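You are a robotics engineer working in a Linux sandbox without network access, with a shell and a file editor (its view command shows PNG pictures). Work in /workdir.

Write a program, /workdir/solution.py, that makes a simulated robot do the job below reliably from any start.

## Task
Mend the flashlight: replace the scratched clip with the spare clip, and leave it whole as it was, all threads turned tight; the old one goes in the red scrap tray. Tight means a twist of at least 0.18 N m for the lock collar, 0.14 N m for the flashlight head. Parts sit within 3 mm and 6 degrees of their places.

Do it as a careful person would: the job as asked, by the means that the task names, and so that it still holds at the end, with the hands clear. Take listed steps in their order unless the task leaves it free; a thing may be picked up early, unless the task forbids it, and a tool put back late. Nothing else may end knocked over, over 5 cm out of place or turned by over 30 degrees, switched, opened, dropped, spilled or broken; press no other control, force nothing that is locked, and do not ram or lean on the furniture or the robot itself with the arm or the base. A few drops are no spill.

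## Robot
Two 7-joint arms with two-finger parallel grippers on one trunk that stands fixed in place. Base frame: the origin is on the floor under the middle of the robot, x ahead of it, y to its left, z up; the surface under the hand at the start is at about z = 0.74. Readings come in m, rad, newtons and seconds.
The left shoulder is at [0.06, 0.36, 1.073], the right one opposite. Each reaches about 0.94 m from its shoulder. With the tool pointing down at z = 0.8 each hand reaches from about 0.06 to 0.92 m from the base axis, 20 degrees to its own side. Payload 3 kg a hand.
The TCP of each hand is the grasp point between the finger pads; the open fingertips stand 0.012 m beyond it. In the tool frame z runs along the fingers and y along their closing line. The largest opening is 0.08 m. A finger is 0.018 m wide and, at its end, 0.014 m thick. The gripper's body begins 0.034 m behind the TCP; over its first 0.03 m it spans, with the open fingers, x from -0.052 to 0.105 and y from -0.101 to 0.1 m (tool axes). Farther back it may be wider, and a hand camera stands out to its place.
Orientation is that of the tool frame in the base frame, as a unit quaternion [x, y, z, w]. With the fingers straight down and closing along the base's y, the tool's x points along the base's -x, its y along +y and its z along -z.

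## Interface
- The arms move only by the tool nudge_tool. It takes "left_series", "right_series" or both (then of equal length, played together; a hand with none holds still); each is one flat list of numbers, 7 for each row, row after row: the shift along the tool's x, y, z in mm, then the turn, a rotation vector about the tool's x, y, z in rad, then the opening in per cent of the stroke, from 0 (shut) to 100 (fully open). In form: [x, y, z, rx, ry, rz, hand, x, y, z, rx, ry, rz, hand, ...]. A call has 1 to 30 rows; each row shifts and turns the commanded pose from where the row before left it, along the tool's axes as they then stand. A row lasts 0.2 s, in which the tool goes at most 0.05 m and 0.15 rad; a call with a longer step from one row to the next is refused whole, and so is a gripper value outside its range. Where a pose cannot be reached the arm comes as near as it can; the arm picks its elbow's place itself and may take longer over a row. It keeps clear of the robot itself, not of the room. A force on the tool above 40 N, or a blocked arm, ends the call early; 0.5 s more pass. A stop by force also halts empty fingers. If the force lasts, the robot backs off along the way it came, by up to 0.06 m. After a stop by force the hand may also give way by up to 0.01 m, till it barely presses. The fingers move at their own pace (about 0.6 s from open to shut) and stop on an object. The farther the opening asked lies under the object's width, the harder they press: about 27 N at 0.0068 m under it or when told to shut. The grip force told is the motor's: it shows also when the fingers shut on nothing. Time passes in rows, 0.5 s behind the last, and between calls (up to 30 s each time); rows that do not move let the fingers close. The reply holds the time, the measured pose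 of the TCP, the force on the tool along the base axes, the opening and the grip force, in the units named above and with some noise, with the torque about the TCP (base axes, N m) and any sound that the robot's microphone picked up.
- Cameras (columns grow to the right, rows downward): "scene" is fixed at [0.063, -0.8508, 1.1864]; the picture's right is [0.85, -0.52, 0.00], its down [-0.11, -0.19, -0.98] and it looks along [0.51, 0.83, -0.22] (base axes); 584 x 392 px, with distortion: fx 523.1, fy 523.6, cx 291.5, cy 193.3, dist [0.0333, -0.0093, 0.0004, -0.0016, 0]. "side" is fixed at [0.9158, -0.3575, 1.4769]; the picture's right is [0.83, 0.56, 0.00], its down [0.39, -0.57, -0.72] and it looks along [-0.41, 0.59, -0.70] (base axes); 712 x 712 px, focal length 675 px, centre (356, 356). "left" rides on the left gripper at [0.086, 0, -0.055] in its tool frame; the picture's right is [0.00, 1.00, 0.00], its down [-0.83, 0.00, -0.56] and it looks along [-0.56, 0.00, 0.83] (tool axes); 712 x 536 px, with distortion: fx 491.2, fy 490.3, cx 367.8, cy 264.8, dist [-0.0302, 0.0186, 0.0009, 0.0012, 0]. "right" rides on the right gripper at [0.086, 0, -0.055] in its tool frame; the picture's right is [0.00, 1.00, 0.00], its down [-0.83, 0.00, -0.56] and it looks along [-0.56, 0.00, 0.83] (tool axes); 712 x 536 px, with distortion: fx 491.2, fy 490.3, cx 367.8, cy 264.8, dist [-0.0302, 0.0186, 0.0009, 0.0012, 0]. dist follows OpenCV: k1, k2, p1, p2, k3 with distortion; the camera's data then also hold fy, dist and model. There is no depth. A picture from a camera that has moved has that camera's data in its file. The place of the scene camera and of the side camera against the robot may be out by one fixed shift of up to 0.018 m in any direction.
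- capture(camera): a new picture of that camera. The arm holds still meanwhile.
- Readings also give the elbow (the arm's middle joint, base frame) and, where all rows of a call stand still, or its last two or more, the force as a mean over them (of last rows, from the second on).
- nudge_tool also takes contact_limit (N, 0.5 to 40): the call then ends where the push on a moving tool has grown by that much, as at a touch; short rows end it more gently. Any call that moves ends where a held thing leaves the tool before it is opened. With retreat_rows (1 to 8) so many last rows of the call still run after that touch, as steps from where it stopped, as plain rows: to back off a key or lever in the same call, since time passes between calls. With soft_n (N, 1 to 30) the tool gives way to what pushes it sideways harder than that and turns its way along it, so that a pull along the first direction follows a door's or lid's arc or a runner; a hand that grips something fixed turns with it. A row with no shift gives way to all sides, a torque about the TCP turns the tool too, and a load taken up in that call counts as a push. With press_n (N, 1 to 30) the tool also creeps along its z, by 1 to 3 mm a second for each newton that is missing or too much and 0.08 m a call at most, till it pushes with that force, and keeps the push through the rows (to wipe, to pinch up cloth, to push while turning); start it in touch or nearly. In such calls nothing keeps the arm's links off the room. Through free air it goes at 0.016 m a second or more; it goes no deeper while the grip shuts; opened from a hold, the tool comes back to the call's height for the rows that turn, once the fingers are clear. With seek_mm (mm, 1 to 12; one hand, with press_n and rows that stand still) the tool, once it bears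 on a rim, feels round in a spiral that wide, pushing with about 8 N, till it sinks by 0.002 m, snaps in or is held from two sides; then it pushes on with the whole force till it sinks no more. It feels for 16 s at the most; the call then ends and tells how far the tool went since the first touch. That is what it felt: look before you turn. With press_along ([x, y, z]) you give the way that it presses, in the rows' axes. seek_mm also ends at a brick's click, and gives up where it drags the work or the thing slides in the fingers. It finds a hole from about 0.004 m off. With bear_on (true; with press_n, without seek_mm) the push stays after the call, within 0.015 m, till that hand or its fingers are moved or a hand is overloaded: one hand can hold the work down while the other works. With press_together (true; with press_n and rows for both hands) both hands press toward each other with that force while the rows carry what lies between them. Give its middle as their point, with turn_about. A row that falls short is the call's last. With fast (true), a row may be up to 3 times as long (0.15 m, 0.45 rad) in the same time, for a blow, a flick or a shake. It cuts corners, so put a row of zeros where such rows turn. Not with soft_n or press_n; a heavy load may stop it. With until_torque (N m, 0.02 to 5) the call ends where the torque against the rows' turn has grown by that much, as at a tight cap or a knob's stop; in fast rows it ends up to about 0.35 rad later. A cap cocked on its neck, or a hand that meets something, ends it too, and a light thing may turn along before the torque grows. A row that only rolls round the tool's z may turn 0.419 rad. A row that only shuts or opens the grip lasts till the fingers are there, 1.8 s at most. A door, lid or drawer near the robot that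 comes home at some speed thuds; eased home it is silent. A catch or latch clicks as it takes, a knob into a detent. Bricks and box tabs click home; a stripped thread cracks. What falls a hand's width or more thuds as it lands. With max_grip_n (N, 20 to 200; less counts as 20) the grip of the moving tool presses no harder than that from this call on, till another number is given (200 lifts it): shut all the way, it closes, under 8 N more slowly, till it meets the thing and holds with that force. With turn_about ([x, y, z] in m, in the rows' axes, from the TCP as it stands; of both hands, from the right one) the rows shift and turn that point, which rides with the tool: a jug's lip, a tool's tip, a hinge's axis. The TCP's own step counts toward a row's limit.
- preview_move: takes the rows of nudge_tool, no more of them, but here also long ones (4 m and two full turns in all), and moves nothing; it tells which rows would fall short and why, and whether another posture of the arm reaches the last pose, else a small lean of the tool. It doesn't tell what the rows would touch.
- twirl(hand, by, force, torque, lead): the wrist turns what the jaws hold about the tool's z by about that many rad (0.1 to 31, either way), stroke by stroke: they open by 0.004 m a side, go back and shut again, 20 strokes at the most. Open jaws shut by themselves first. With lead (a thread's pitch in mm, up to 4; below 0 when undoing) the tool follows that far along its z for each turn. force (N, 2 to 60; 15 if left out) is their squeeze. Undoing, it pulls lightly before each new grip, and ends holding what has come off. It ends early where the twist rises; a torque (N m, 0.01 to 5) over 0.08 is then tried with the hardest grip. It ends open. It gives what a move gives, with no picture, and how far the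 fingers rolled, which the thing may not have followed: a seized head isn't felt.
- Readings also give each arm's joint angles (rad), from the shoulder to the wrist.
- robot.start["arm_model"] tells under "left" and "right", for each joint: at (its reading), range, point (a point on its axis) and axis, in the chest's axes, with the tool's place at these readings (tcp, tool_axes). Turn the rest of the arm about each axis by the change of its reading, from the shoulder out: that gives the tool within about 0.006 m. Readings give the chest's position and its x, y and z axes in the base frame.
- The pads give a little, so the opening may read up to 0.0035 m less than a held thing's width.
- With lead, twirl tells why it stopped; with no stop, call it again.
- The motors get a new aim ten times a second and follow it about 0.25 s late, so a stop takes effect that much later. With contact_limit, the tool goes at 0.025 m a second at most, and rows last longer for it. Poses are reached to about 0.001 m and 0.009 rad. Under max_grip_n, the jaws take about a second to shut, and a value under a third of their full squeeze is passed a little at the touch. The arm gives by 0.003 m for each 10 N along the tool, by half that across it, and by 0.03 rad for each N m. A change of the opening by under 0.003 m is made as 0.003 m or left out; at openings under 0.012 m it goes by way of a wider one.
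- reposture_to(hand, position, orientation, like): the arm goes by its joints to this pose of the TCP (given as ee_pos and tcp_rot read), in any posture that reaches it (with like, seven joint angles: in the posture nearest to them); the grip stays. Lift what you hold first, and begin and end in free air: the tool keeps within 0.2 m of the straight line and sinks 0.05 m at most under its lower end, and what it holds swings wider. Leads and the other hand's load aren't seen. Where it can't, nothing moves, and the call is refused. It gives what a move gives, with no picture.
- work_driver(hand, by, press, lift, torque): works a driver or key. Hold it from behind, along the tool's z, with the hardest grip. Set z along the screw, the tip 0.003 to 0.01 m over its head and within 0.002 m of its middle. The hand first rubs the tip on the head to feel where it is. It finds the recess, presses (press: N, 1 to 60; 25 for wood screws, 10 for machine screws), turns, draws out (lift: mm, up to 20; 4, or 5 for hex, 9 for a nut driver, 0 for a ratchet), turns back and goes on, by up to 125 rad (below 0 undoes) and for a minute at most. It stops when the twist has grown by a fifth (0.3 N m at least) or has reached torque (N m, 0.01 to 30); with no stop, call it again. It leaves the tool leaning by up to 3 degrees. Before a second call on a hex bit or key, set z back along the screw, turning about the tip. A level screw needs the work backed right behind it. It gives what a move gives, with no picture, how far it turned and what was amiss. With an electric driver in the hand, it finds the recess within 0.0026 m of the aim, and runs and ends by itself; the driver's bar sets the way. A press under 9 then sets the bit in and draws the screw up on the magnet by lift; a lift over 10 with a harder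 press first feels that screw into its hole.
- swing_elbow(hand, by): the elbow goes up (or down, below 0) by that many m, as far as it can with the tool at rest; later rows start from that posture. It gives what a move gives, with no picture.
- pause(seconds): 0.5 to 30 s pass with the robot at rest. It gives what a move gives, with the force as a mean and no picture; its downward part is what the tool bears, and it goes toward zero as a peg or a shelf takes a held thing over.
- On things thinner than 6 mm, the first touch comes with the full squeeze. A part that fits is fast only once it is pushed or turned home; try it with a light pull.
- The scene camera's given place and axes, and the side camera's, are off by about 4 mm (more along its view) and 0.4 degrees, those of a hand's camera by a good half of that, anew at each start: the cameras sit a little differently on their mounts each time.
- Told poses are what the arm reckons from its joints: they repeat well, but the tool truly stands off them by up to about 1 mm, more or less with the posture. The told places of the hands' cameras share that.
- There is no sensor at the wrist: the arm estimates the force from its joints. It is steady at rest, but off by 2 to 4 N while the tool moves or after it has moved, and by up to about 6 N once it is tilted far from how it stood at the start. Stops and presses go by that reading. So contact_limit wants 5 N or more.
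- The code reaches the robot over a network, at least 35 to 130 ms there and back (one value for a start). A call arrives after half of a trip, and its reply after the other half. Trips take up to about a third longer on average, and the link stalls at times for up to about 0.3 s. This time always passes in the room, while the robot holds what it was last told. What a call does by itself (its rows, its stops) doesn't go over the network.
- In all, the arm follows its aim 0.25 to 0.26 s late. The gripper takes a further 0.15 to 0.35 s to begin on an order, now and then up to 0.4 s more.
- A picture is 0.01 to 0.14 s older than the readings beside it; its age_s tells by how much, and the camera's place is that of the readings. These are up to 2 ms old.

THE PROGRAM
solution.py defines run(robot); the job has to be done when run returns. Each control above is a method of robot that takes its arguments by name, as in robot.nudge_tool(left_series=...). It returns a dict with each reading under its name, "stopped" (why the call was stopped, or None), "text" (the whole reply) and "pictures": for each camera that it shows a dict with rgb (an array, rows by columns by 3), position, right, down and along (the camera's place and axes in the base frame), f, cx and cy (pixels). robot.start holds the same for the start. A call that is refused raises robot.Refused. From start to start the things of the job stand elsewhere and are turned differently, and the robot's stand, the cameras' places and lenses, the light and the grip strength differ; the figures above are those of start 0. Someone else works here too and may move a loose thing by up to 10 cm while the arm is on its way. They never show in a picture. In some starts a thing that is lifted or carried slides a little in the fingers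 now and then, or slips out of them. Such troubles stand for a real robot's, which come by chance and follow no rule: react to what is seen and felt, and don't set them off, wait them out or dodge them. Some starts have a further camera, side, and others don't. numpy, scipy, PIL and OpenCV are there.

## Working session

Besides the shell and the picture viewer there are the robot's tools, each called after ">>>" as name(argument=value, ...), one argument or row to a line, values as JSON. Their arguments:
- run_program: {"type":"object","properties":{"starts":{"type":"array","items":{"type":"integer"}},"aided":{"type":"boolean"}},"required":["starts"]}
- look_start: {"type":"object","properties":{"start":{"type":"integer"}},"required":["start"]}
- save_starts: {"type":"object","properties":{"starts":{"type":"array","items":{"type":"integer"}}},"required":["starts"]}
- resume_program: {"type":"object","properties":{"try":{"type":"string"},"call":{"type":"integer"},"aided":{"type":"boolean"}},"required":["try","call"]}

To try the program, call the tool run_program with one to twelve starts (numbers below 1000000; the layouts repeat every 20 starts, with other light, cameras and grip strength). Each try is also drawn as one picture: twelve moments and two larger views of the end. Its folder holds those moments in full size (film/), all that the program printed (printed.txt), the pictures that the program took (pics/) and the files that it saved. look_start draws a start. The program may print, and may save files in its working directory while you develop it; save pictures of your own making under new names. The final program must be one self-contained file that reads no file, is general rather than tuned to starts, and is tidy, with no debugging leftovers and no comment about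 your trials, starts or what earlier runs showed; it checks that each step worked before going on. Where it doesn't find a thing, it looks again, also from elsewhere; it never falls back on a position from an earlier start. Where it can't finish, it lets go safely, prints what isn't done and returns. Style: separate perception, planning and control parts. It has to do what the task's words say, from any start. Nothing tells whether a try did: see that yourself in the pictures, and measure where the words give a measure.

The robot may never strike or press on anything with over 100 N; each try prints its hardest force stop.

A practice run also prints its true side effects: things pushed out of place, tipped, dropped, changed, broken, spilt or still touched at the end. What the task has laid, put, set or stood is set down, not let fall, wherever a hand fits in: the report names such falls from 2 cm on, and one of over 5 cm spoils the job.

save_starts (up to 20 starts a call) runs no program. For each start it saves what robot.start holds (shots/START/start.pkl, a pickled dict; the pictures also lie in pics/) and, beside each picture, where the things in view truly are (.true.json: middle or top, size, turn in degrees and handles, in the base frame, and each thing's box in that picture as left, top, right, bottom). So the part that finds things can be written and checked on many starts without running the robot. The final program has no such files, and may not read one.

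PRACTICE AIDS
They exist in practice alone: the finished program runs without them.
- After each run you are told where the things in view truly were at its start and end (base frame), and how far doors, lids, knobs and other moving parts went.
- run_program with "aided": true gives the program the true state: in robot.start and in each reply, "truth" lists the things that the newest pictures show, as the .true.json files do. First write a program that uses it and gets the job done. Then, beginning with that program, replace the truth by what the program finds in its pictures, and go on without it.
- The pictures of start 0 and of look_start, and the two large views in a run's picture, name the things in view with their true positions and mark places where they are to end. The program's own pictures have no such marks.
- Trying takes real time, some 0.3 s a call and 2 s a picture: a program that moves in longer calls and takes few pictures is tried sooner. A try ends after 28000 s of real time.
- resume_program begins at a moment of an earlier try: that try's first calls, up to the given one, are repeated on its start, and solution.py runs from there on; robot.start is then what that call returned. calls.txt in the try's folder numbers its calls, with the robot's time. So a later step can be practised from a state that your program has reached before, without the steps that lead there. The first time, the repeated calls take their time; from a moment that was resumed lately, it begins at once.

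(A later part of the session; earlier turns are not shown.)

```bash
cd /workdir && cat src/10_geometry.py src/20_models.py src/30_view.py
```

```text
"""Mend the flashlight: swap its scratched pocket clip for the spare one.

The barrel stands in a bolted fixture. On its neck sit, from below: the clip, the orange grip
ring, the green lanyard ring and the lock collar, which carries the lamp module and the head.
Turning the head unscrews head, lamp and collar as one piece, called the top here. The robot
parks the top and both rings on the bench, lays the old clip in the tray, fits the spare clip,
and builds the flashlight up again.

Lengths are in metres, angles in radians, poses are 4 x 4 matrices in the base frame.
"""

from dataclasses import dataclass
from functools import cached_property

import cv2
import numpy as np
from scipy import ndimage
from scipy.spatial.transform import Rotation


class Trouble(Exception):
    """A step did not work."""


# ======================================================================================
# Geometry
# ======================================================================================

MM = 0.001
UP = np.array([0.0, 0.0, 1.0])
TOOL_DOWN = np.diag([-1.0, 1.0, -1.0])


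def pose(position=(0, 0, 0), rotation=None):
    matrix = np.eye(4)
    matrix[:3, 3] = position
    if rotation is not None:
        matrix[:3, :3] = rotation
    return matrix


def rotation_about(vector):
    return Rotation.from_rotvec(vector).as_matrix()


def rotation_vector(matrix):
    return Rotation.from_matrix(matrix[:3, :3]).as_rotvec()


def inverse(matrix):
    return pose(-matrix[:3, :3].T @ matrix[:3, 3], matrix[:3, :3].T)


def apply(matrix, points):
    return np.asarray(points) @ matrix[:3, :3].T + matrix[:3, 3]


def shifted(matrix, shift):
    return pose(matrix[:3, 3] + shift, matrix[:3, :3])


def raised(matrix, height):
    return shifted(matrix, height * UP)


def moved(matrix, change):
    """A pose shifted by three numbers and turned about its own origin by three more."""
    return pose(matrix[:3, 3] + change[:3], rotation_about(change[3:]) @ matrix[:3, :3])


def upright(xy, z, yaw=0.0):
    """Pose of a part whose axis is vertical."""
    return pose((xy[0], xy[1], z), rotation_about(yaw * UP))


def tool_pose(position, yaw=0.0, lean=0.0):
    """Tool pointing down; a positive lean points the fingers away from the hand's camera."""
    return pose(position, rotation_about(yaw * UP) @ rotation_about((0, -lean, 0)) @ TOOL_DOWN)


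def wrap(angle, period=2 * np.pi):
    return (angle + period / 2) % period - period / 2


def heading(vector):
    return float(np.arctan2(vector[1], vector[0]))


def direction(angle):
    return np.array([np.cos(angle), np.sin(angle)])


def part_yaw(matrix):
    return heading(matrix[:3, 0])


def tool_yaw(matrix):
    return heading(matrix[:3, 1]) - np.pi / 2


def tilt(matrix):
    """Angle between a part's axis and the vertical."""
    return float(np.arccos(np.clip(matrix[2, 2], -1, 1)))


def distance(a, b):
    return float(np.linalg.norm(np.asarray(a) - np.asarray(b)))


def turn_between(a, b):
    return float(np.linalg.norm(rotation_vector(a[:3, :3].T @ b[:3, :3])))


# ======================================================================================
# Shapes of the things (profiles and corners in millimetres)
# ======================================================================================


def quads(grid):
    corners = [grid[:-1, :-1], grid[:-1, 1:], grid[1:, 1:], grid[1:, :-1]]
    return np.stack(corners, 2).reshape(-1, 4, 3) * MM


def lathe(profile, centre=(0, 0), sides=48):
    """Faces of the solid swept by a list of (radius, height) round a vertical axis."""
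    circle = direction(np.linspace(0, 2 * np.pi, sides + 1)).T
    return quads(np.array([[(*(centre + radius * spoke), z) for spoke in circle] for radius, z in profile]))


def tube(inner, outer, height, bevel, centre=(0, 0), sides=48):
    """A ring whose hole is bevelled at both ends."""
    profile = [(outer, 0), (outer, height), (inner + bevel, height), (inner, height - bevel),
               (inner, bevel), (inner + bevel, 0), (outer, 0)]
    return lathe(profile, centre, sides)


def slab(half_x, half_y, heights, corner=0.0):
    """A rectangular block with round corners; with a single height, a flat plate."""
    bend = direction(np.linspace(0, np.pi / 2, 4)).T * corner + (half_x - corner, half_y - corner)
    quarter = np.vstack([np.linspace((half_x, 0), bend[0], 7)[:-1], bend[:-1],
                         np.linspace(bend[-1], (0, half_y), 7)[:-1]])
    half = np.vstack([quarter, [(0, half_y)], quarter[:0:-1] * (-1, 1)])
    rim = np.vstack([half, -half, half[:1]])
    layers = [(0, heights[0])] + [(1, z) for z in heights] + [(0, heights[-1])]
    return quads(np.array([[(*(scale * point), z) for point in rim] for scale, z in layers]))


def clip_leg(top):
    section = [(-19.3, -4.9), (-19.3, 4.9), (-17.5, 4.9), (-17.5, -4.9), (-19.3, -4.9)]
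    return quads(np.array([[(x, y, z) for x, y in section] for z in np.linspace(-56, top, 21)]))


def box(xs, ys, zs):
    return np.array([(x, y, z) for x in xs for y in ys for z in zs], float) * MM


class Shape:
    """Faces of one colour, with their edges."""

    def __init__(self, colour, *pieces):
        self.colour = colour
        self.faces = np.concatenate(pieces)
        edges = np.stack([self.faces, np.roll(self.faces, 1, axis=1)], 2).reshape(-1, 2, 3)
        _, first = np.unique(edges.mean(1).round(6) + 0.0, axis=0, return_index=True)
        self.edges = edges[first]
        self.points = self.edges.mean(1)


def finger_blocks(gap):
    """Corners, in the tool frame, of the convex blocks that make up both fingers."""
    half = gap / 2 / MM
    for sign in (-1, 1):
        yield box((-10, 10), (sign * (half - 0.3), sign * (half + 17)), (-9, 13))
        yield np.vstack([box((-12, 12), (sign * (half + 5), sign * (half + 18)), (-6,)),
                         box((-13, 13), (sign * (half + 5), sign * (half + 30)), (-36,))])


def column(*profile):
    """A rough solid of revolution, for what hides or blocks other things."""
    return lathe([(0, profile[0][1]), *profile, (0, profile[-1][1])], sides=24)


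BENCH = 0.74
NECK_TOP = BENCH + 0.132
PEG_SEAT = BENCH + 0.076
TRAY_FLOOR = BENCH + 0.004
THREAD_PITCH = 0.001
THREAD_LENGTH = 0.003

FIXTURE = Shape("blue", slab(32, 32, [25.8]), slab(12, 54, [4]))
FIXTURE_TOP = Shape("blue", slab(32, 32, [25.8]))
TRAY = Shape("red", slab(55, 45, [0, 25], 10))
BEZEL = Shape("black", lathe([(0, 33), (20.3, 33), (20.3, 37.6), (19.9, 38), (0, 38)]))
BORE = Shape("dark", lathe([(0, -0.8), (8.45, -0.8)]))
EYE = Shape("green", tube(3, 6, 6, 0.5, (0, -21.4), 20))
LANYARD = Shape("green", tube(12.6, 17.3, 6, 1), EYE.faces)
GRIP = Shape("orange", tube(12.5, 21.3, 8, 1.2))
OLD_LEG = Shape("pale", clip_leg(-2))
OLD_CLIP = Shape("grey", tube(12.5, 17.3, 4, 0.4), clip_leg(4))
SPARE_CLIP = Shape("black", OLD_CLIP.faces)

TOP = Shape(None, column((17.5, 0), (17.5, 11), (20.3, 11), (20.3, 38)))
FLASHLIGHT = Shape(None, column((20, 26), (20, 108), (22, 109), (22, 161)), EYE.faces + 0.117 * UP)


@dataclass(eq=False)
class Part:
    """A piece that the robot handles. Its origin is the middle of its underside."""

    name: str
    look: Shape  # what it is recognised by
    body: Shape
    width: float
    seat: float  # height of its origin on the flashlight
    tips: float  # how far the fingertips stay above its origin
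    yaws: tuple = ()  # headings of the hand that can take it; none for a round part
    leans: tuple = (0, 10)
    place: str = "flashlight"
    where: np.ndarray = None
    home_yaw: float = 0.0

    @property
    def is_round(self):
        return not self.yaws

    def seated(self, xy):
        return upright(xy, self.seat, self.home_yaw)
# ======================================================================================
# Perception: pictures and outlines
# ======================================================================================


def ramp(values, low, high):
    """0 at low, 1 at high; low may be the greater of the two."""
    return np.clip((values - low) / (high - low), 0, 1)


class View:
    """A picture with its camera, and maps that tell how well each pixel fits a colour."""

    def __init__(self, picture, camera=None, tool=None, gap=None):
        self.rgb = cv2.GaussianBlur(picture["rgb"].astype(np.float32), (0, 0), 0.8)
        self.camera = told_camera(picture) if camera is None else camera
        self.tool, self.gap = tool, gap
        self.focal = np.array([picture["f"], picture.get("fy", picture["f"])])
        self.centre = np.array([picture["cx"], picture["cy"]])
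        self.distortion = np.array(picture.get("dist", np.zeros(5)), float)
        self.size = np.array(self.rgb.shape[1::-1])

    def project(self, points):
        """Pixels of points; those behind or far beside the camera land far outside."""
        local = apply(inverse(self.camera), points)
        x, y = np.moveaxis(local[..., :2] / np.maximum(local[..., 2:], 0.005), -1, 0)
        k1, k2, p1, p2, k3 = self.distortion
        r2 = np.minimum(x * x + y * y, 1.5)
        radial = 1 + r2 * (k1 + r2 * (k2 + r2 * k3))
        cross = np.clip(2 * x * y, -1.5, 1.5)
        u = x * radial + p1 * cross + p2 * (r2 + 2 * np.minimum(x * x, 1.5))
        v = y * radial + p2 * cross + p1 * (r2 + 2 * np.minimum(y * y, 1.5))
        pixels = np.stack([u, v], -1) * self.focal + self.centre
        return np.where(local[..., 2:] > 0.005, pixels, -1e4)

    def scale(self, point):
        """Pixels per metre at a point."""
        return self.focal[0] / distance(point, self.camera[:3, 3])

    def on_plane(self, pixel, height):
        """The point at a given height that a pixel shows."""
        ray = self.camera[:3, :3] @ (*(np.subtract(pixel, self.centre) / self.focal), 1.0)
        return self.camera[:3, 3] + ray * (height - self.camera[2, 3]) / min(ray[2], -0.05)

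    def sample(self, image, pixels, outside=0.0):
        pixels = np.asarray(pixels, np.float32)
        flat = pixels.reshape(-1, pixels.shape[-2], 2)
        values = cv2.remap(image, flat, None, cv2.INTER_LINEAR,
                           borderMode=cv2.BORDER_CONSTANT, borderValue=outside)
        return values.reshape(pixels.shape[:-1] + image.shape[2:])

    @cached_property
    def open_view(self):
        mask = np.ones(self.rgb.shape[:2], np.float32)
        if self.tool is not None:
            for corners in finger_blocks(self.gap):
                pixels = self.project(apply(self.tool, corners)).round().astype(np.int32)
                cv2.fillConvexPoly(mask, cv2.convexHull(pixels), 0.0)
        return mask

    @cached_property
    def tones(self):
        """Log red/green, log green/blue and brightness, all relative to the bench's wood."""
        logs = np.log(self.rgb + 4)
        a, b = logs[..., 0] - logs[..., 1], logs[..., 1] - logs[..., 2]
        light = self.rgb.mean(2)
        wood = (a > 0.08) & (a < 0.55) & (b > 0.18) & (b < 0.65) & (light > 80)
        if wood.mean() < 0.02:
            return a - 0.22, b - 0.33, light / 140
        return a - np.median(a[wood]), b - np.median(b[wood]), light / np.median(light[wood])

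    @cached_property
    def colours(self):
        a, b, light = self.tones
        lit = ramp(light, 0.04, 0.10)
        maps = {
            "green": ramp(0.75 * b - a, 0.12, 0.36) * ramp(a, 0.05, -0.1) * lit,
            "orange": ramp(a, 0.18, 0.38) * ramp(b, -0.08, 0.1) * lit,
            "red": ramp(a, 0.30, 0.55) * ramp(b, 0.15, -0.02) * lit,
            "blue": ramp(a + b, -0.68, -0.98) * ramp(b, -0.3, -0.42) * lit,
            "black": ramp(light + 0.3 * np.clip(a + b, -0.55, 0.2), 0.38, 0.08),
            "dark": ramp(np.log(light + 0.02), -0.6, -2.2),
            "pale": ramp(light - 0.8 * (a + b), 0.3, 1.3),
            "grey": ramp(np.hypot(a + 0.2, b + 0.32), 0.32, 0.18) * ramp(light, 0.15, 0.3),
            "white": ramp(b, -0.14, -0.2) * ramp(np.abs(a + 0.16), 0.2, 0.12) * ramp(light, 0.5, 0.7),
            "wood": ramp(np.hypot(a - 0.03, b - 0.03), 0.24, 0.18) * ramp(light, 0.25, 0.4),
        }
        return {name: image.astype(np.float32) for name, image in maps.items()}

    @cached_property
    def paper(self):
        """Mask of large white sheets, with whatever is printed on them."""
        white = ((self.colours["white"] > 0.5) & (self.open_view > 0.5)).astype(np.uint8)
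        white = cv2.morphologyEx(white, cv2.MORPH_OPEN, np.ones((7, 7)))
        white = cv2.morphologyEx(white, cv2.MORPH_CLOSE, np.ones((11, 11)))
        mask = np.zeros(white.shape, np.float32)
        for contour in cv2.findContours(white, cv2.RETR_EXTERNAL, cv2.CHAIN_APPROX_SIMPLE)[0]:
            if cv2.contourArea(contour) > 4000:
                cv2.fillConvexPoly(mask, cv2.convexHull(contour), 1.0)
        return mask


def told_camera(picture):
    axes = np.column_stack([picture["right"], picture["down"], picture["along"]])
    return pose(picture["position"], Rotation.from_matrix(axes).as_matrix())


def paint(view, faces, corner, shape, zoom):
    """Mask of faces (in the base frame) in a zoomed window of the picture."""
    mask = np.zeros(shape, np.uint8)
    pixels = np.clip((view.project(faces) - corner) * zoom, -2e4, 2e4)
    for face in (pixels * 8).round().astype(np.int32):
        cv2.fillConvexPoly(mask, face, 1, shift=3)
    return mask


def outline(view, shape, where, hidden_by=()):
    """Visible outline of a shape: its points, their pixels and the outward normals there."""
    zoom = 3
    ends = view.project(apply(where, shape.edges))
    pixels, along = ends.mean(1), ends[:, 1] - ends[:, 0]
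    length = np.linalg.norm(along, axis=1, keepdims=True)
    normals = along[:, ::-1] * (1, -1) / np.maximum(length, 1e-6)
    usable = (length[:, 0] > 0.5) & np.all((pixels > 3) & (pixels < view.size - 4), axis=1)
    if not usable.any():
        return np.zeros((0, 3)), np.zeros((0, 2)), np.zeros((0, 2))
    points, pixels, normals = shape.points[usable], pixels[usable], normals[usable]
    corner = pixels.min(0) - 8
    window = ((pixels.max(0) + 8 - corner) * zoom).astype(int)[::-1]

    def at(mask, step):
        column, row = ((pixels + step * normals - corner) * zoom).round().astype(int).T
        return mask[row, column].astype(int)

    body = paint(view, apply(where, shape.faces), corner, window, zoom)
    side = at(body, -0.9) - at(body, 0.9)
    keep = (side != 0) & (at(body, -3) - at(body, 3) == side)
    keep &= view.sample(view.open_view, pixels + 3 * side[:, None] * normals) > 0.5
    for other, other_pose in hidden_by:
        cover = paint(view, apply(other_pose, other.faces), corner, window, zoom)
        keep &= at(cover, -4) + at(cover, 0) + at(cover, 4) == 0
    return points[keep], pixels[keep], (normals * side[:, None])[keep]


def find_edges(view, colour, pixels, normals, reach):
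    """Along each normal, where the colour ends, and how distinctly (0 to 1)."""
    steps = np.arange(-reach - 4, reach + 4.1, 0.5)
    lines = pixels[:, None] + steps[None, :, None] * normals[:, None]
    profile = ndimage.uniform_filter1d(view.sample(view.colours[colour], lines), 5, axis=1)
    drop = profile[:, :-8] - profile[:, 8:]
    steps = steps[4:-4]
    best = np.argmax(drop * (1 - 0.3 * np.abs(steps) / (reach + 2)), axis=1)
    rgb = np.sqrt(view.sample(view.rgb, lines))
    contrast = ((rgb[:, 3:-5] - rgb[:, 5:-3]) ** 2).sum(2) ** 2
    contrast *= np.abs(steps - steps[best, None]) <= 1.5
    offsets = (contrast * steps).sum(1) / (contrast.sum(1) + 1e-9)
    return offsets, np.clip(drop[np.arange(len(best)), best], 0, 1)


def adjust(sightings, count, reach):
    """Numbers, of about unit size, that lay outlines on the edges in the pictures.

    Each sighting is (view, shape, place, hidden_by), where place gives the shape's pose for a set
    of numbers. Also returns the share of the outlines that then lies on an edge.
    """
    numbers, support = np.zeros(count), 0.0
    for search in (reach, reach, reach / 2, max(reach / 4, 3), 3):
        slopes, offsets, strengths = [], [], []
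        for view, shape, place, hidden_by in sightings:
            points, pixels, normals = outline(view, shape, place(numbers), hidden_by)
            if len(points) == 0:
                continue
            offset, strength = find_edges(view, shape.colour, pixels, normals, search)
            here, *nudged = [view.project(apply(place(numbers + step), points))
                             for step in np.vstack([np.zeros(count), 0.01 * np.eye(count)])]
            slopes.append(((np.array(nudged) - here) * normals).sum(2).T / 0.01)
            offsets.append(offset + ((pixels - here) * normals).sum(1))
            strengths.append(strength)
        if sum(map(len, offsets)) < 10:
            return np.zeros(count), 0.0
        slope, offset, strength = np.vstack(slopes), np.hstack(offsets), np.hstack(strengths)
        step = np.zeros(count)
        for width in np.geomspace(search, max(search / 6, 0.7), 8):
            weight = strength / (1 + ((offset - slope @ step) / width) ** 2) ** 2 / 4
            step = np.linalg.solve(slope.T @ (weight[:, None] * slope) + np.eye(count),
                                   slope.T @ (weight * offset) - numbers)
        numbers = numbers + step
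        support = float(np.mean((np.abs(offset - slope @ step) < 1.5) & (strength > 0.15)))
    return numbers, support


def fit_pose(view, shape, guess, spread, hidden_by=(), reach=12, frame=np.eye(4)):
    """Pose of a shape near guess, and its support; spread bounds three shifts and three turns."""

    def place(numbers):
        return frame @ moved(guess, numbers * spread)

    numbers, support = adjust([(view, shape, place, hidden_by)], 6, reach)
    return moved(guess, numbers * spread), support
```

```bash
cd /workdir && cat src/40_things.py src/45_scene.py src/50_plan.py
```

```text
# ======================================================================================
# Perception: finding the things
# ======================================================================================

ON_A_PLANE = np.array([0.005, 0.005, 0.0, 0.0, 0.0, 0.1])
GOOD_FIT = 0.55


def turned(rest, count, span=2 * np.pi):
    """A resting pose turned to evenly spaced headings."""
    return [upright((0, 0), 0, yaw) @ rest for yaw in np.arange(count) * span / count]


def unhidden(view, hidden_by):
    """Mask of the pixels that neither the fingers nor the given (shape, pose) pairs cover."""
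    mask = view.open_view
    for shape, where in hidden_by:
        mask = mask * (1 - paint(view, apply(where, shape.faces), 0, mask.shape, 1))
    return mask


def silhouette(view, shape, where, margin):
    """Mask of a shape in a window round it, and the window's corner."""
    faces = apply(where, shape.faces)
    pixels = view.project(faces).reshape(-1, 2)
    corner = np.floor(pixels.min(0)).astype(int) - margin
    window = np.minimum(np.ceil(pixels.max(0)).astype(int) + margin - corner, view.size)
    return paint(view, faces, corner, window[::-1], 1), corner


def cut_out(image, corner, shape):
    shift = np.float32([[1, 0, -corner[0]], [0, 1, -corner[1]]])
    return cv2.warpAffine(image, shift, shape[::-1], flags=cv2.INTER_NEAREST)


def match(view, evidence, shape, where, search):
    """Slide a shape over the picture by up to search metres: its best pose and score (up to 1)."""
    middle = apply(where, shape.points.mean(0))
    scale = view.scale(middle)
    rim, search = int(0.003 * scale) + 2, int(search * scale) + 2
    body, corner = silhouette(view, shape, where, rim)
    if body.sum() < 20:
        return where, 0.0
    halo = cv2.dilate(body, np.ones((2 * rim + 1,) * 2)) - body
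    template = (body / body.sum() - halo / max(halo.sum(), 1)).astype(np.float32)
    window = cut_out(evidence, corner - search, tuple(np.add(body.shape, 2 * search)))
    _, score, _, best = cv2.minMaxLoc(cv2.matchTemplate(window, template, cv2.TM_CCORR))
    pixel = view.project(middle)
    shift = view.on_plane(pixel + best - search, middle[2]) - view.on_plane(pixel, middle[2])
    return shifted(where, shift), score


def candidates(view, shape, rests, hidden_by=()):
    """For each patch of a shape's colour, the resting pose that explains it best; the best first."""
    evidence = (view.colours[shape.colour] - 0.5) * unhidden(view, hidden_by)
    _, _, stats, centres = cv2.connectedComponentsWithStats((evidence > 0).astype(np.uint8))
    size = np.ptp(shape.points, axis=0).max()
    found = []
    for area, centre in zip(stats[1:, cv2.CC_STAT_AREA], centres[1:]):
        if area < 40:
            continue
        middles = [apply(rest, shape.points.mean(0)) for rest in rests]
        guesses = [shifted(rest, view.on_plane(centre, middle[2]) - middle)
                   for rest, middle in zip(rests, middles)]
        if not 0.15 < area / max(silhouette(view, shape, guesses[0], 1)[0].sum(), 1) < 5:
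            continue
        where, score = max((match(view, evidence, shape, guess, size / 3) for guess in guesses),
                           key=lambda result: result[1])
        foot = view.project([(*where[:2, 3], BENCH)])
        if score > 0.25 and view.sample(view.paper, foot)[0] < 0.5:
            found.append((where, score))
    return sorted(found, key=lambda result: -result[1])


def find(view, shape, rests, hidden_by=(), least_score=0.0):
    """Pose of a thing that lies in one of the given resting poses anywhere in view, or None."""
    for guess, score in candidates(view, shape, rests, hidden_by)[:3]:
        reach = np.clip(0.003 * view.scale(guess[:3, 3]), 6, 14)
        where, support = fit_pose(view, shape, guess, ON_A_PLANE, hidden_by, reach)
        if score > least_score and support > GOOD_FIT:
            return where
    return None


def find_fixture(view):
    """Pose of the blue fixture that has a flashlight standing in it, or None."""
    for guess, _ in candidates(view, FIXTURE, turned(upright((0, 0), BENCH), 12, np.pi))[:3]:
        where, support = fit_pose(view, FIXTURE, guess, ON_A_PLANE, [(FLASHLIGHT, guess)], reach=8)
        _, crowned = fit_pose(view, BEZEL, raised(where, 0.123), ON_A_PLANE, reach=8)
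        if min(support, crowned) > GOOD_FIT:
            return where
    return None


def bench_points(centre, radius, step):
    offsets = np.mgrid[-radius:radius:step, -radius:radius:step].reshape(2, -1).T
    offsets = offsets[np.linalg.norm(offsets, axis=1) < radius]
    return np.column_stack([centre[:2] + offsets, np.full(len(offsets), BENCH)])


def find_card(view, around):
    """Pose of the leaning instruction card's lower edge, with x pointing behind it, or None."""
    points = bench_points(around, 0.4, 0.003)
    white = view.sample(view.paper * view.colours["white"], view.project(points[:, None]))[:, 0]
    points = points[(white > 0.5) & (points[:, 0] > around[0]), :2]
    if len(points) < 500:
        return None
    edges = []
    for yaw in np.radians(np.arange(-45, 46, 2)):
        depths = (points - around[:2]) @ direction(yaw)
        front = np.percentile(depths, 0.5)
        edges.append((np.sum(depths < front + 0.015), yaw, front))
    _, yaw, front = max(edges)
    return upright(around[:2] + front * direction(yaw), BENCH, yaw)


def is_bare(view, xy, radius, hidden_by=(), least_seen=0.95):
    """Whether a round patch of the bench is seen to be free."""
    pixels = view.project(bench_points(np.asarray(xy), radius, 0.004)[:, None])
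    seen = view.sample(unhidden(view, hidden_by), pixels) > 0.5
    wood = view.sample(view.colours["wood"], pixels) > 0.3
    return seen.mean() > least_seen and wood[seen].mean() > 0.97


def heading_on_barrel(views, shape, guesses, hidden_by):
    """The heading, near one of the guessed poses, that suits a shape best; and its support."""
    results = []
    for guess in guesses:
        def place(numbers, guess=guess):
            return moved(guess, (0, 0, 0, 0, 0, 0.2 * numbers[0]))

        numbers, support = adjust([(view, shape, place, hidden_by) for view in views], 1, 12)
        results.append((part_yaw(place(numbers)), support))
    return max(results, key=lambda result: result[1])


def calibrate(views, fixture, crown, crown_pose):
    """How a hand's camera sits on its mount, from pictures of the flashlight taken all round.

    crown is the shape uppermost on the barrel. Returns the change to the mount, the poses of the
    fixture and the crown, and the support.
    """
    spread = np.r_[np.array([3, 3, 4, 5, 5, 5, 5, 5, 30, 5, 5]), [0.2] * 3 * len(views)] * MM

    def unpack(numbers):
        values = numbers * spread
        (x, y, yaw, crown_x, crown_y), jitter = values[6:11], values[11:].reshape(-1, 3)
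        return (moved(np.eye(4), values[:6]), moved(fixture, (x, y, 0, 0, 0, yaw)),
                shifted(crown_pose, (crown_x, crown_y, 0)), jitter)

    def placer(index, which):
        def place(numbers):
            change, *poses, jitter = unpack(numbers)
            camera = views[index].camera
            return camera @ inverse(camera @ change) @ shifted(poses[which], jitter[index])
        return place

    sightings = []
    for index, view in enumerate(views):
        sightings += [(view, FIXTURE_TOP, placer(index, 0), [(FLASHLIGHT, fixture)]),
                      (view, crown, placer(index, 1), ())]
    numbers, support = adjust(sightings, len(spread), 24)
    return (*unpack(numbers)[:3], support)
def resting(shape, rotation, height):
    """Pose in which a turned shape rests on a level surface, centred over the origin."""
    points = shape.faces.reshape(-1, 3) @ rotation.T
    middle = (points.min(0) + points.max(0)) / 2
    return pose((-middle[0], -middle[1], height - points[:, 2].min()), rotation)


CLIP_LYING = rotation_about((0, np.radians(56), 0))


class Scene:
    """What is known of the things on the bench."""

    def __init__(self):
        self.top = Part("top", BEZEL, TOP, 0.040, BENCH + 0.123, 0.0147)
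        self.lanyard = Part("lanyard ring", LANYARD, LANYARD, 0.033, BENCH + 0.117, 0.0012,
                            (90, 75, 105, 62, 118, -90, -75, -105, -62, -118))
        self.grip = Part("grip ring", GRIP, GRIP, 0.042, BENCH + 0.109, 0.0012)
        self.old = Part("scratched clip", OLD_CLIP, OLD_CLIP, 0.034, BENCH + 0.105, -0.0075,
                        (0, 15, -15, 180), (20, 30))
        self.spare = Part("spare clip", SPARE_CLIP, SPARE_CLIP, 0.034, BENCH + 0.105, -0.006,
                          (0, 15, -15, 30, -30, 180, 160, -160), (0, 6, 12, 18, 25, -12, -25), "peg")
        self.parts = [self.top, self.lanyard, self.grip, self.old, self.spare]
        self.fixture = self.axis = self.tray = self.peg = self.card = self.overview = None

    def stack(self, without=None):
        return [part for part in self.parts if part.place == "flashlight" and part is not without]

    def covers(self, wanted=None):
        """What may hide a thing in a picture, as (shape, pose) pairs."""
        covers = [(part.body, part.where) for part in self.parts
                  if part is not wanted and (part.place == "hand" or part.place == "flashlight")]
        stem = column((15, 26), (15, 105), (12, 105), (12, 132))
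        return covers + [(Shape(None, stem), upright(self.axis, BENCH))]

    def covers_on_barrel(self, part):
        """What stands above a seated part."""
        neck = column((12.2, part.body.points[:, 2].max() / MM), (12.2, (NECK_TOP - part.seat) / MM))
        above = [(other.body, other.where) for other in self.stack() if other.seat > part.seat]
        return above + [(Shape(None, neck), part.seated(self.axis))]

    def set_axis(self, xy):
        self.axis = np.array(xy[:2])
        for part in self.stack():
            before = part.seated(self.axis) if part.where is None else part.where
            part.where = upright(self.axis, before[2, 3], part_yaw(before))

    def crown(self):
        """The shape uppermost on the barrel, and its pose."""
        if self.top.place == "flashlight":
            return BEZEL, self.top.where
        return BORE, upright(self.axis, NECK_TOP)

    def measure_axis(self, view):
        """The barrel has some play in its socket, so its upper end is measured anew each time."""
        held = [(part.body, part.where) for part in self.parts if part.place == "hand"]
        where, support = fit_pose(view, *self.crown(), (0.003, 0.003, 0, 0, 0, 0), held, reach=14)
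        if support > GOOD_FIT:
            self.set_axis(where[:, 3])
        return support > GOOD_FIT

    def measure_headings(self, views):
        """Note which way the lanyard's eye and the clip point while the flashlight is whole."""
        guesses = [upright(self.axis, self.lanyard.seat, yaw) for yaw in np.arange(12) * np.pi / 6]
        eye, support = heading_on_barrel(views, EYE, guesses, self.covers_on_barrel(self.lanyard))
        if support < 0.4:
            return False
        facing = max(views, key=lambda view: (self.axis - view.camera[:2, 3]) @ direction(eye))
        leg, support = heading_on_barrel([facing], OLD_LEG, [upright(self.axis, self.old.seat, eye)],
                                         self.covers_on_barrel(self.old))
        self.lanyard.home_yaw = eye
        self.old.home_yaw = self.spare.home_yaw = leg if support > 0.45 else eye
        for part in self.stack():
            part.where = part.seated(self.axis)
        return True

    def measure_seated(self, view, part):
        """Pose of a part on the barrel, or None if it is not seen there."""
        spread = (0.0004, 0.0004, 0.002, 0.0, 0.0, 0.1)
        where, support = fit_pose(view, part.look, part.where, spread, self.covers_on_barrel(part))
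        return where if support > 0.45 else None

    def measure_grasp(self, view, part, grasp):
        """The tool's pose in the frame of the part that it holds, and the support for that."""
        spread = (0.002, 0.0004, 0.002, 0.01, 0.08, 0.04)
        in_hand, support = fit_pose(view, part.look, inverse(grasp), spread, reach=14, frame=view.tool)
        return inverse(in_hand), support

    def find_part(self, view, part):
        """Look for a loose part anywhere in a picture; tells whether it was found."""
        height = PEG_SEAT if part.place == "peg" else BENCH
        rests = turned(upright((0, 0), height), 1 if part.is_round else 24)
        where = find(view, part.look, rests, self.covers(part), 0.42 if part is self.top else 0)
        if where is None:
            return False
        part.where = where
        if part.place == "peg":
            self.peg = upright(where[:, 3], BENCH, part_yaw(where))
        return True

    def find_tray(self, view):
        where = find(view, TRAY, turned(upright((0, 0), BENCH), 18, np.pi), self.covers())
        if where is not None:
            self.tray = where
        return where is not None

    def update(self, view):
        """Take in a picture from high up; returns the loose things that it shows."""
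        self.overview = view
        card = find_card(view, self.fixture[:3, 3])
        if card is not None:
            self.card = card
        seen = [part for part in self.parts if part.place in ("peg", "bench") and self.find_part(view, part)]
        return seen + ([TRAY] if self.find_tray(view) else [])
# ======================================================================================
# Planning
# ======================================================================================

WRIST_RANGE = (-3.55, 1.95)
FINGERTIP = 0.0123
FINGER_ROOM = 0.007
HOVER = 0.045
CARD_LEAN = np.radians(28)


class Block:
    """A box with round upright corners, standing on its origin, that the hand keeps clear of."""

    def __init__(self, where, half_x, half_y, height, corner=0.0):
        self.into = inverse(where @ pose(height / 2 * UP))
        self.half = np.array([half_x - corner, half_y - corner, height / 2])
        self.corner = corner

    def distance(self, points):
        beyond = np.abs(apply(self.into, points)) - self.half
        x, y, z = np.maximum(beyond, 0).T
        across = np.hypot(x, y) + np.minimum(beyond[:, :2].max(1), 0) - self.corner
        return np.min(np.hypot(np.maximum(across, 0), z) + np.minimum(np.maximum(across, beyond[:, 2]), 0))


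def post(xy, radius, top):
    return Block(upright(xy, BENCH), radius, radius, top - BENCH, radius)


def obstacles(scene, without=()):
    """Blocks round all known things; without names parts, or places whose post is left out."""
    blocks = [Block(scene.fixture, 0.032, 0.032, 0.026), Block(scene.fixture, 0.012, 0.054, 0.008)]
    if "flashlight" not in without:
        blocks += [post(scene.axis, 0.02, BENCH + 0.105), post(scene.axis, 0.013, NECK_TOP)]
        blocks += [post(scene.axis, 0.022, part.seat + part.body.points[:, 2].max()) for part in scene.stack()]
    if scene.peg is not None:
        blocks.append(Block(scene.peg, 0.03, 0.03, 0.01))
        if "peg" not in without:
            blocks.append(post(scene.peg[:, 3], 0.02, PEG_SEAT + 0.007))
    if scene.tray is not None:
        for x, y in ((0.053, 0), (-0.053, 0), (0, 0.043), (0, -0.043)):
            blocks.append(Block(scene.tray @ pose((x, y, 0)), 0.002 if x else 0.055, 0.002 if y else 0.045, 0.025))
    if scene.card is not None:
        leaning = scene.card @ pose(rotation=rotation_about((0, CARD_LEAN, 0))) @ pose((0.05, 0, 0))
        blocks.append(Block(leaning, 0.05, 0.45, 0.31))
    for part in scene.parts:
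        if part.place in ("bench", "tray") and part not in without:
            points = apply(part.where, part.body.points)
            middle = (points.min(0) + points.max(0)) / 2
            blocks.append(post(middle, np.linalg.norm((points - middle)[:, :2], axis=1).max(), points[:, 2].max()))
    return blocks


def grid(xs, ys, zs):
    return np.stack(np.meshgrid(xs, ys, zs), -1).reshape(-1, 3) * MM


HAND_BODY = np.vstack([
    grid(np.linspace(-52, 105, 12), np.linspace(-101, 101, 15), [-34]),
    grid([-52, 105], np.linspace(-101, 101, 15), [-49, -64, -80]),
    grid([-60], np.linspace(-45, 45, 7), np.linspace(-95, -260, 10)),
])


def hand_points(gap, load=None, grasp=None):
    """Points on the outside of the hand, and of what it holds, in the tool frame."""
    half = gap / 2 / MM
    points = [HAND_BODY]
    for z, outside in ((FINGERTIP / MM, 14), (5, 16), (-2, 17), (-9, 18), (-17, 21), (-25, 25)):
        points.append(grid([-9, -3, 3, 9], np.outer((-1, 1), (half, half + 7, half + outside)).ravel(), [z]))
    if load is not None:
        points.append(apply(inverse(grasp), load.body.points[::7]))
    return np.vstack(points)


def clearance(tool, points, blocks):
    placed = apply(tool, points)
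    return min(block.distance(placed) for block in blocks)


def wrist_roll(arm, tool):
    """About what the arm's last joint reads at this pose of the tool."""
    middle = np.mean(WRIST_RANGE)
    return middle + wrap(arm.handedness * (tool_yaw(tool) - heading(tool[:3, 3] - arm.shoulder)) - middle)


def yaw_for_roll(arm, xy, roll):
    return heading(np.subtract(xy[:2], arm.shoulder[:2])) + arm.handedness * roll


def stretch(arm, tool):
    """Distance from the shoulder to the middle of the wrist."""
    flange = tool[:3, 3] - 0.207 * tool[:3, 2] - arm.shoulder
    axial = flange @ tool[:3, 2]
    return np.hypot(axial, np.linalg.norm(flange - axial * tool[:3, 2]) - 0.088)


def within_reach(arm, tool):
    """A pose to look from, drawn toward the shoulder as far as the arm needs."""
    while stretch(arm, tool) > 0.69:
        tool = shifted(tool, (*(-0.005 * direction(heading(tool[:3, 3] - arm.shoulder))), 0))
    return tool


def effort(arm, tool, points, blocks, lift=0.08):
    """0 for a pose that is easy and roomy, more near any limit, infinite beyond one."""
    reach = max(stretch(arm, tool), stretch(arm, raised(tool, lift)))
    roll = wrist_roll(arm, tool)
    spare_roll = min(roll - WRIST_RANGE[0], WRIST_RANGE[1] - roll)
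    if reach > 0.711 or spare_roll < 0.12:
        return np.inf
    room = clearance(tool, points, blocks)
    if room < 0.001:
        return np.inf
    return 4 * ramp(reach, 0.685, 0.711) ** 2 + 2 * ramp(spare_roll, 0.5, 0.1) + 5 * ramp(room, 0.02, 0) ** 2


def path_between(arm, start, end, step, turn):
    """Poses along a straight line; the tool turns the way round that the wrist allows."""
    swing = arm.handedness * (wrist_roll(arm, end) - wrist_roll(arm, start))
    swing += wrap(tool_yaw(end) - tool_yaw(start) - swing)
    lean = rotation_vector(start[:3, :3].T @ rotation_about(-swing * UP) @ end[:3, :3])
    shift = end[:3, 3] - start[:3, 3]
    count = int(max(np.linalg.norm(shift) / step, (abs(swing) + np.linalg.norm(lean)) / turn)) + 1
    return [pose(start[:3, 3] + share * shift,
                 rotation_about(share * swing * UP) @ start[:3, :3] @ rotation_about(share * lean))
            for share in np.arange(1, count + 1) / count]


def route(arm, end, points, blocks):
    """Waypoints that take the hand to a pose over whatever stands in the way."""
    start = arm.tool
    for height in np.arange(min(start[2, 3], end[2, 3]), 1.15, 0.01):
        first, last = (raised(tool, max(height - tool[2, 3], 0)) for tool in (start, end))
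        path = [first] + path_between(arm, first, last, 0.015, 0.15)
        if all(clearance(tool, points, blocks) > 0.014 for tool in path):
            return [first, last, end]
    raise Trouble("there is no free way for the hand")


def grasps(part):
    """Poses of the tool in a part's frame that can hold it, each with how little it is liked."""
    yaws = range(0, 360, 15) if part.is_round else part.yaws
    for rank, yaw in enumerate(np.radians(yaws)):
        for lean in np.radians(part.leans):
            height = part.tips + FINGERTIP * np.cos(lean) + 0.009 * abs(np.sin(lean))
            dislike = 3 * abs(lean - np.radians(part.leans[0])) + (0 if part.is_round else 0.15 * rank)
            yield tool_pose(height * UP, yaw, lean), dislike


def best_place(arm, scene, part, grasp, goal, options):
    """Of (pose, dislike) options for a held part, the pose that suits the arm best, and its cost."""
    points = hand_points(part.width + 2 * FINGER_ROOM, part, grasp)
    blocks = obstacles(scene, (part, goal))
    best, least = None, np.inf
    for where, dislike in sorted(options, key=lambda option: option[1]):
        if dislike < least:
            cost = dislike + effort(arm, where @ grasp, points, blocks)
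            if cost < least:
                best, least = where, cost
    return best, least


def places(scene, part, goal):
    """Poses that a part may be given on the flashlight or in the tray, with dislikes."""
    if goal == "tray":
        lying = resting(part.body, CLIP_LYING, TRAY_FLOOR - BENCH)
        return [(scene.tray @ pose((x, y, 0)) @ rest, 20 * np.hypot(x, y)) for rest in turned(lying, 24)
                for x in (-0.012, 0, 0.012) for y in (-0.008, 0, 0.008)]
    seat = part.seated(scene.axis)
    if part.is_round:
        return [(seat @ spin, 0.0) for spin in turned(np.eye(4), 24)]
    return [(moved(seat, (0, 0, 0, 0, 0, np.radians(1.5))), 0.0)]


def parking_places(scene, part, taken=()):
    """Free places on the bench, away from everything that the hand still has to get at."""
    others = [other.where[:2, 3] for other in scene.parts if other.place == "bench" and other is not part]
    stations = [thing[:2, 3] for thing in (scene.tray, scene.peg) if thing is not None]
    options = []
    for radius in (0.11, 0.135, 0.16):
        for angle in np.radians(range(0, 360, 15)):
            xy = scene.axis + radius * direction(angle)
            nearest = min((distance(xy, other) for other in [*others, *taken]), default=1.0)
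            if nearest > 0.065 and is_bare(scene.overview, xy, 0.035):
                dislike = 6 * radius + ramp(nearest, 0.1, 0.065)
                dislike += sum(2 * ramp(distance(xy, station), 0.2, 0.1) for station in stations)
                options += [(upright(xy, BENCH, yaw), dislike) for yaw in np.radians(range(0, 360, 20))]
    return options


def plan_pick(arms, scene, part, goal):
    """The arm and the grasp that suit both where a part lies and where it is to go."""
    points = hand_points(part.width + 2 * FINGER_ROOM)
    blocks = obstacles(scene, (part, part.place))
    options = []
    for rank, arm in enumerate(arms):
        for grasp, dislike in grasps(part):
            tool = part.where @ grasp
            swing = abs(wrist_roll(arm, tool) - wrist_roll(arm, arm.tool))
            options.append((1.5 * rank + dislike + 0.1 * swing + effort(arm, tool, points, blocks), arm, grasp))
    best, least = None, np.inf
    for cost, arm, grasp in sorted(options, key=lambda option: option[0])[:40]:
        if cost < least and goal != "bench":
            cost += best_place(arm, scene, part, grasp, goal, places(scene, part, goal))[1]
        if cost < least:
            best, least = (arm, grasp), cost
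    if best is None:
        raise Trouble(f"no hand can take the {part.name} to the {goal}")
    return best
```

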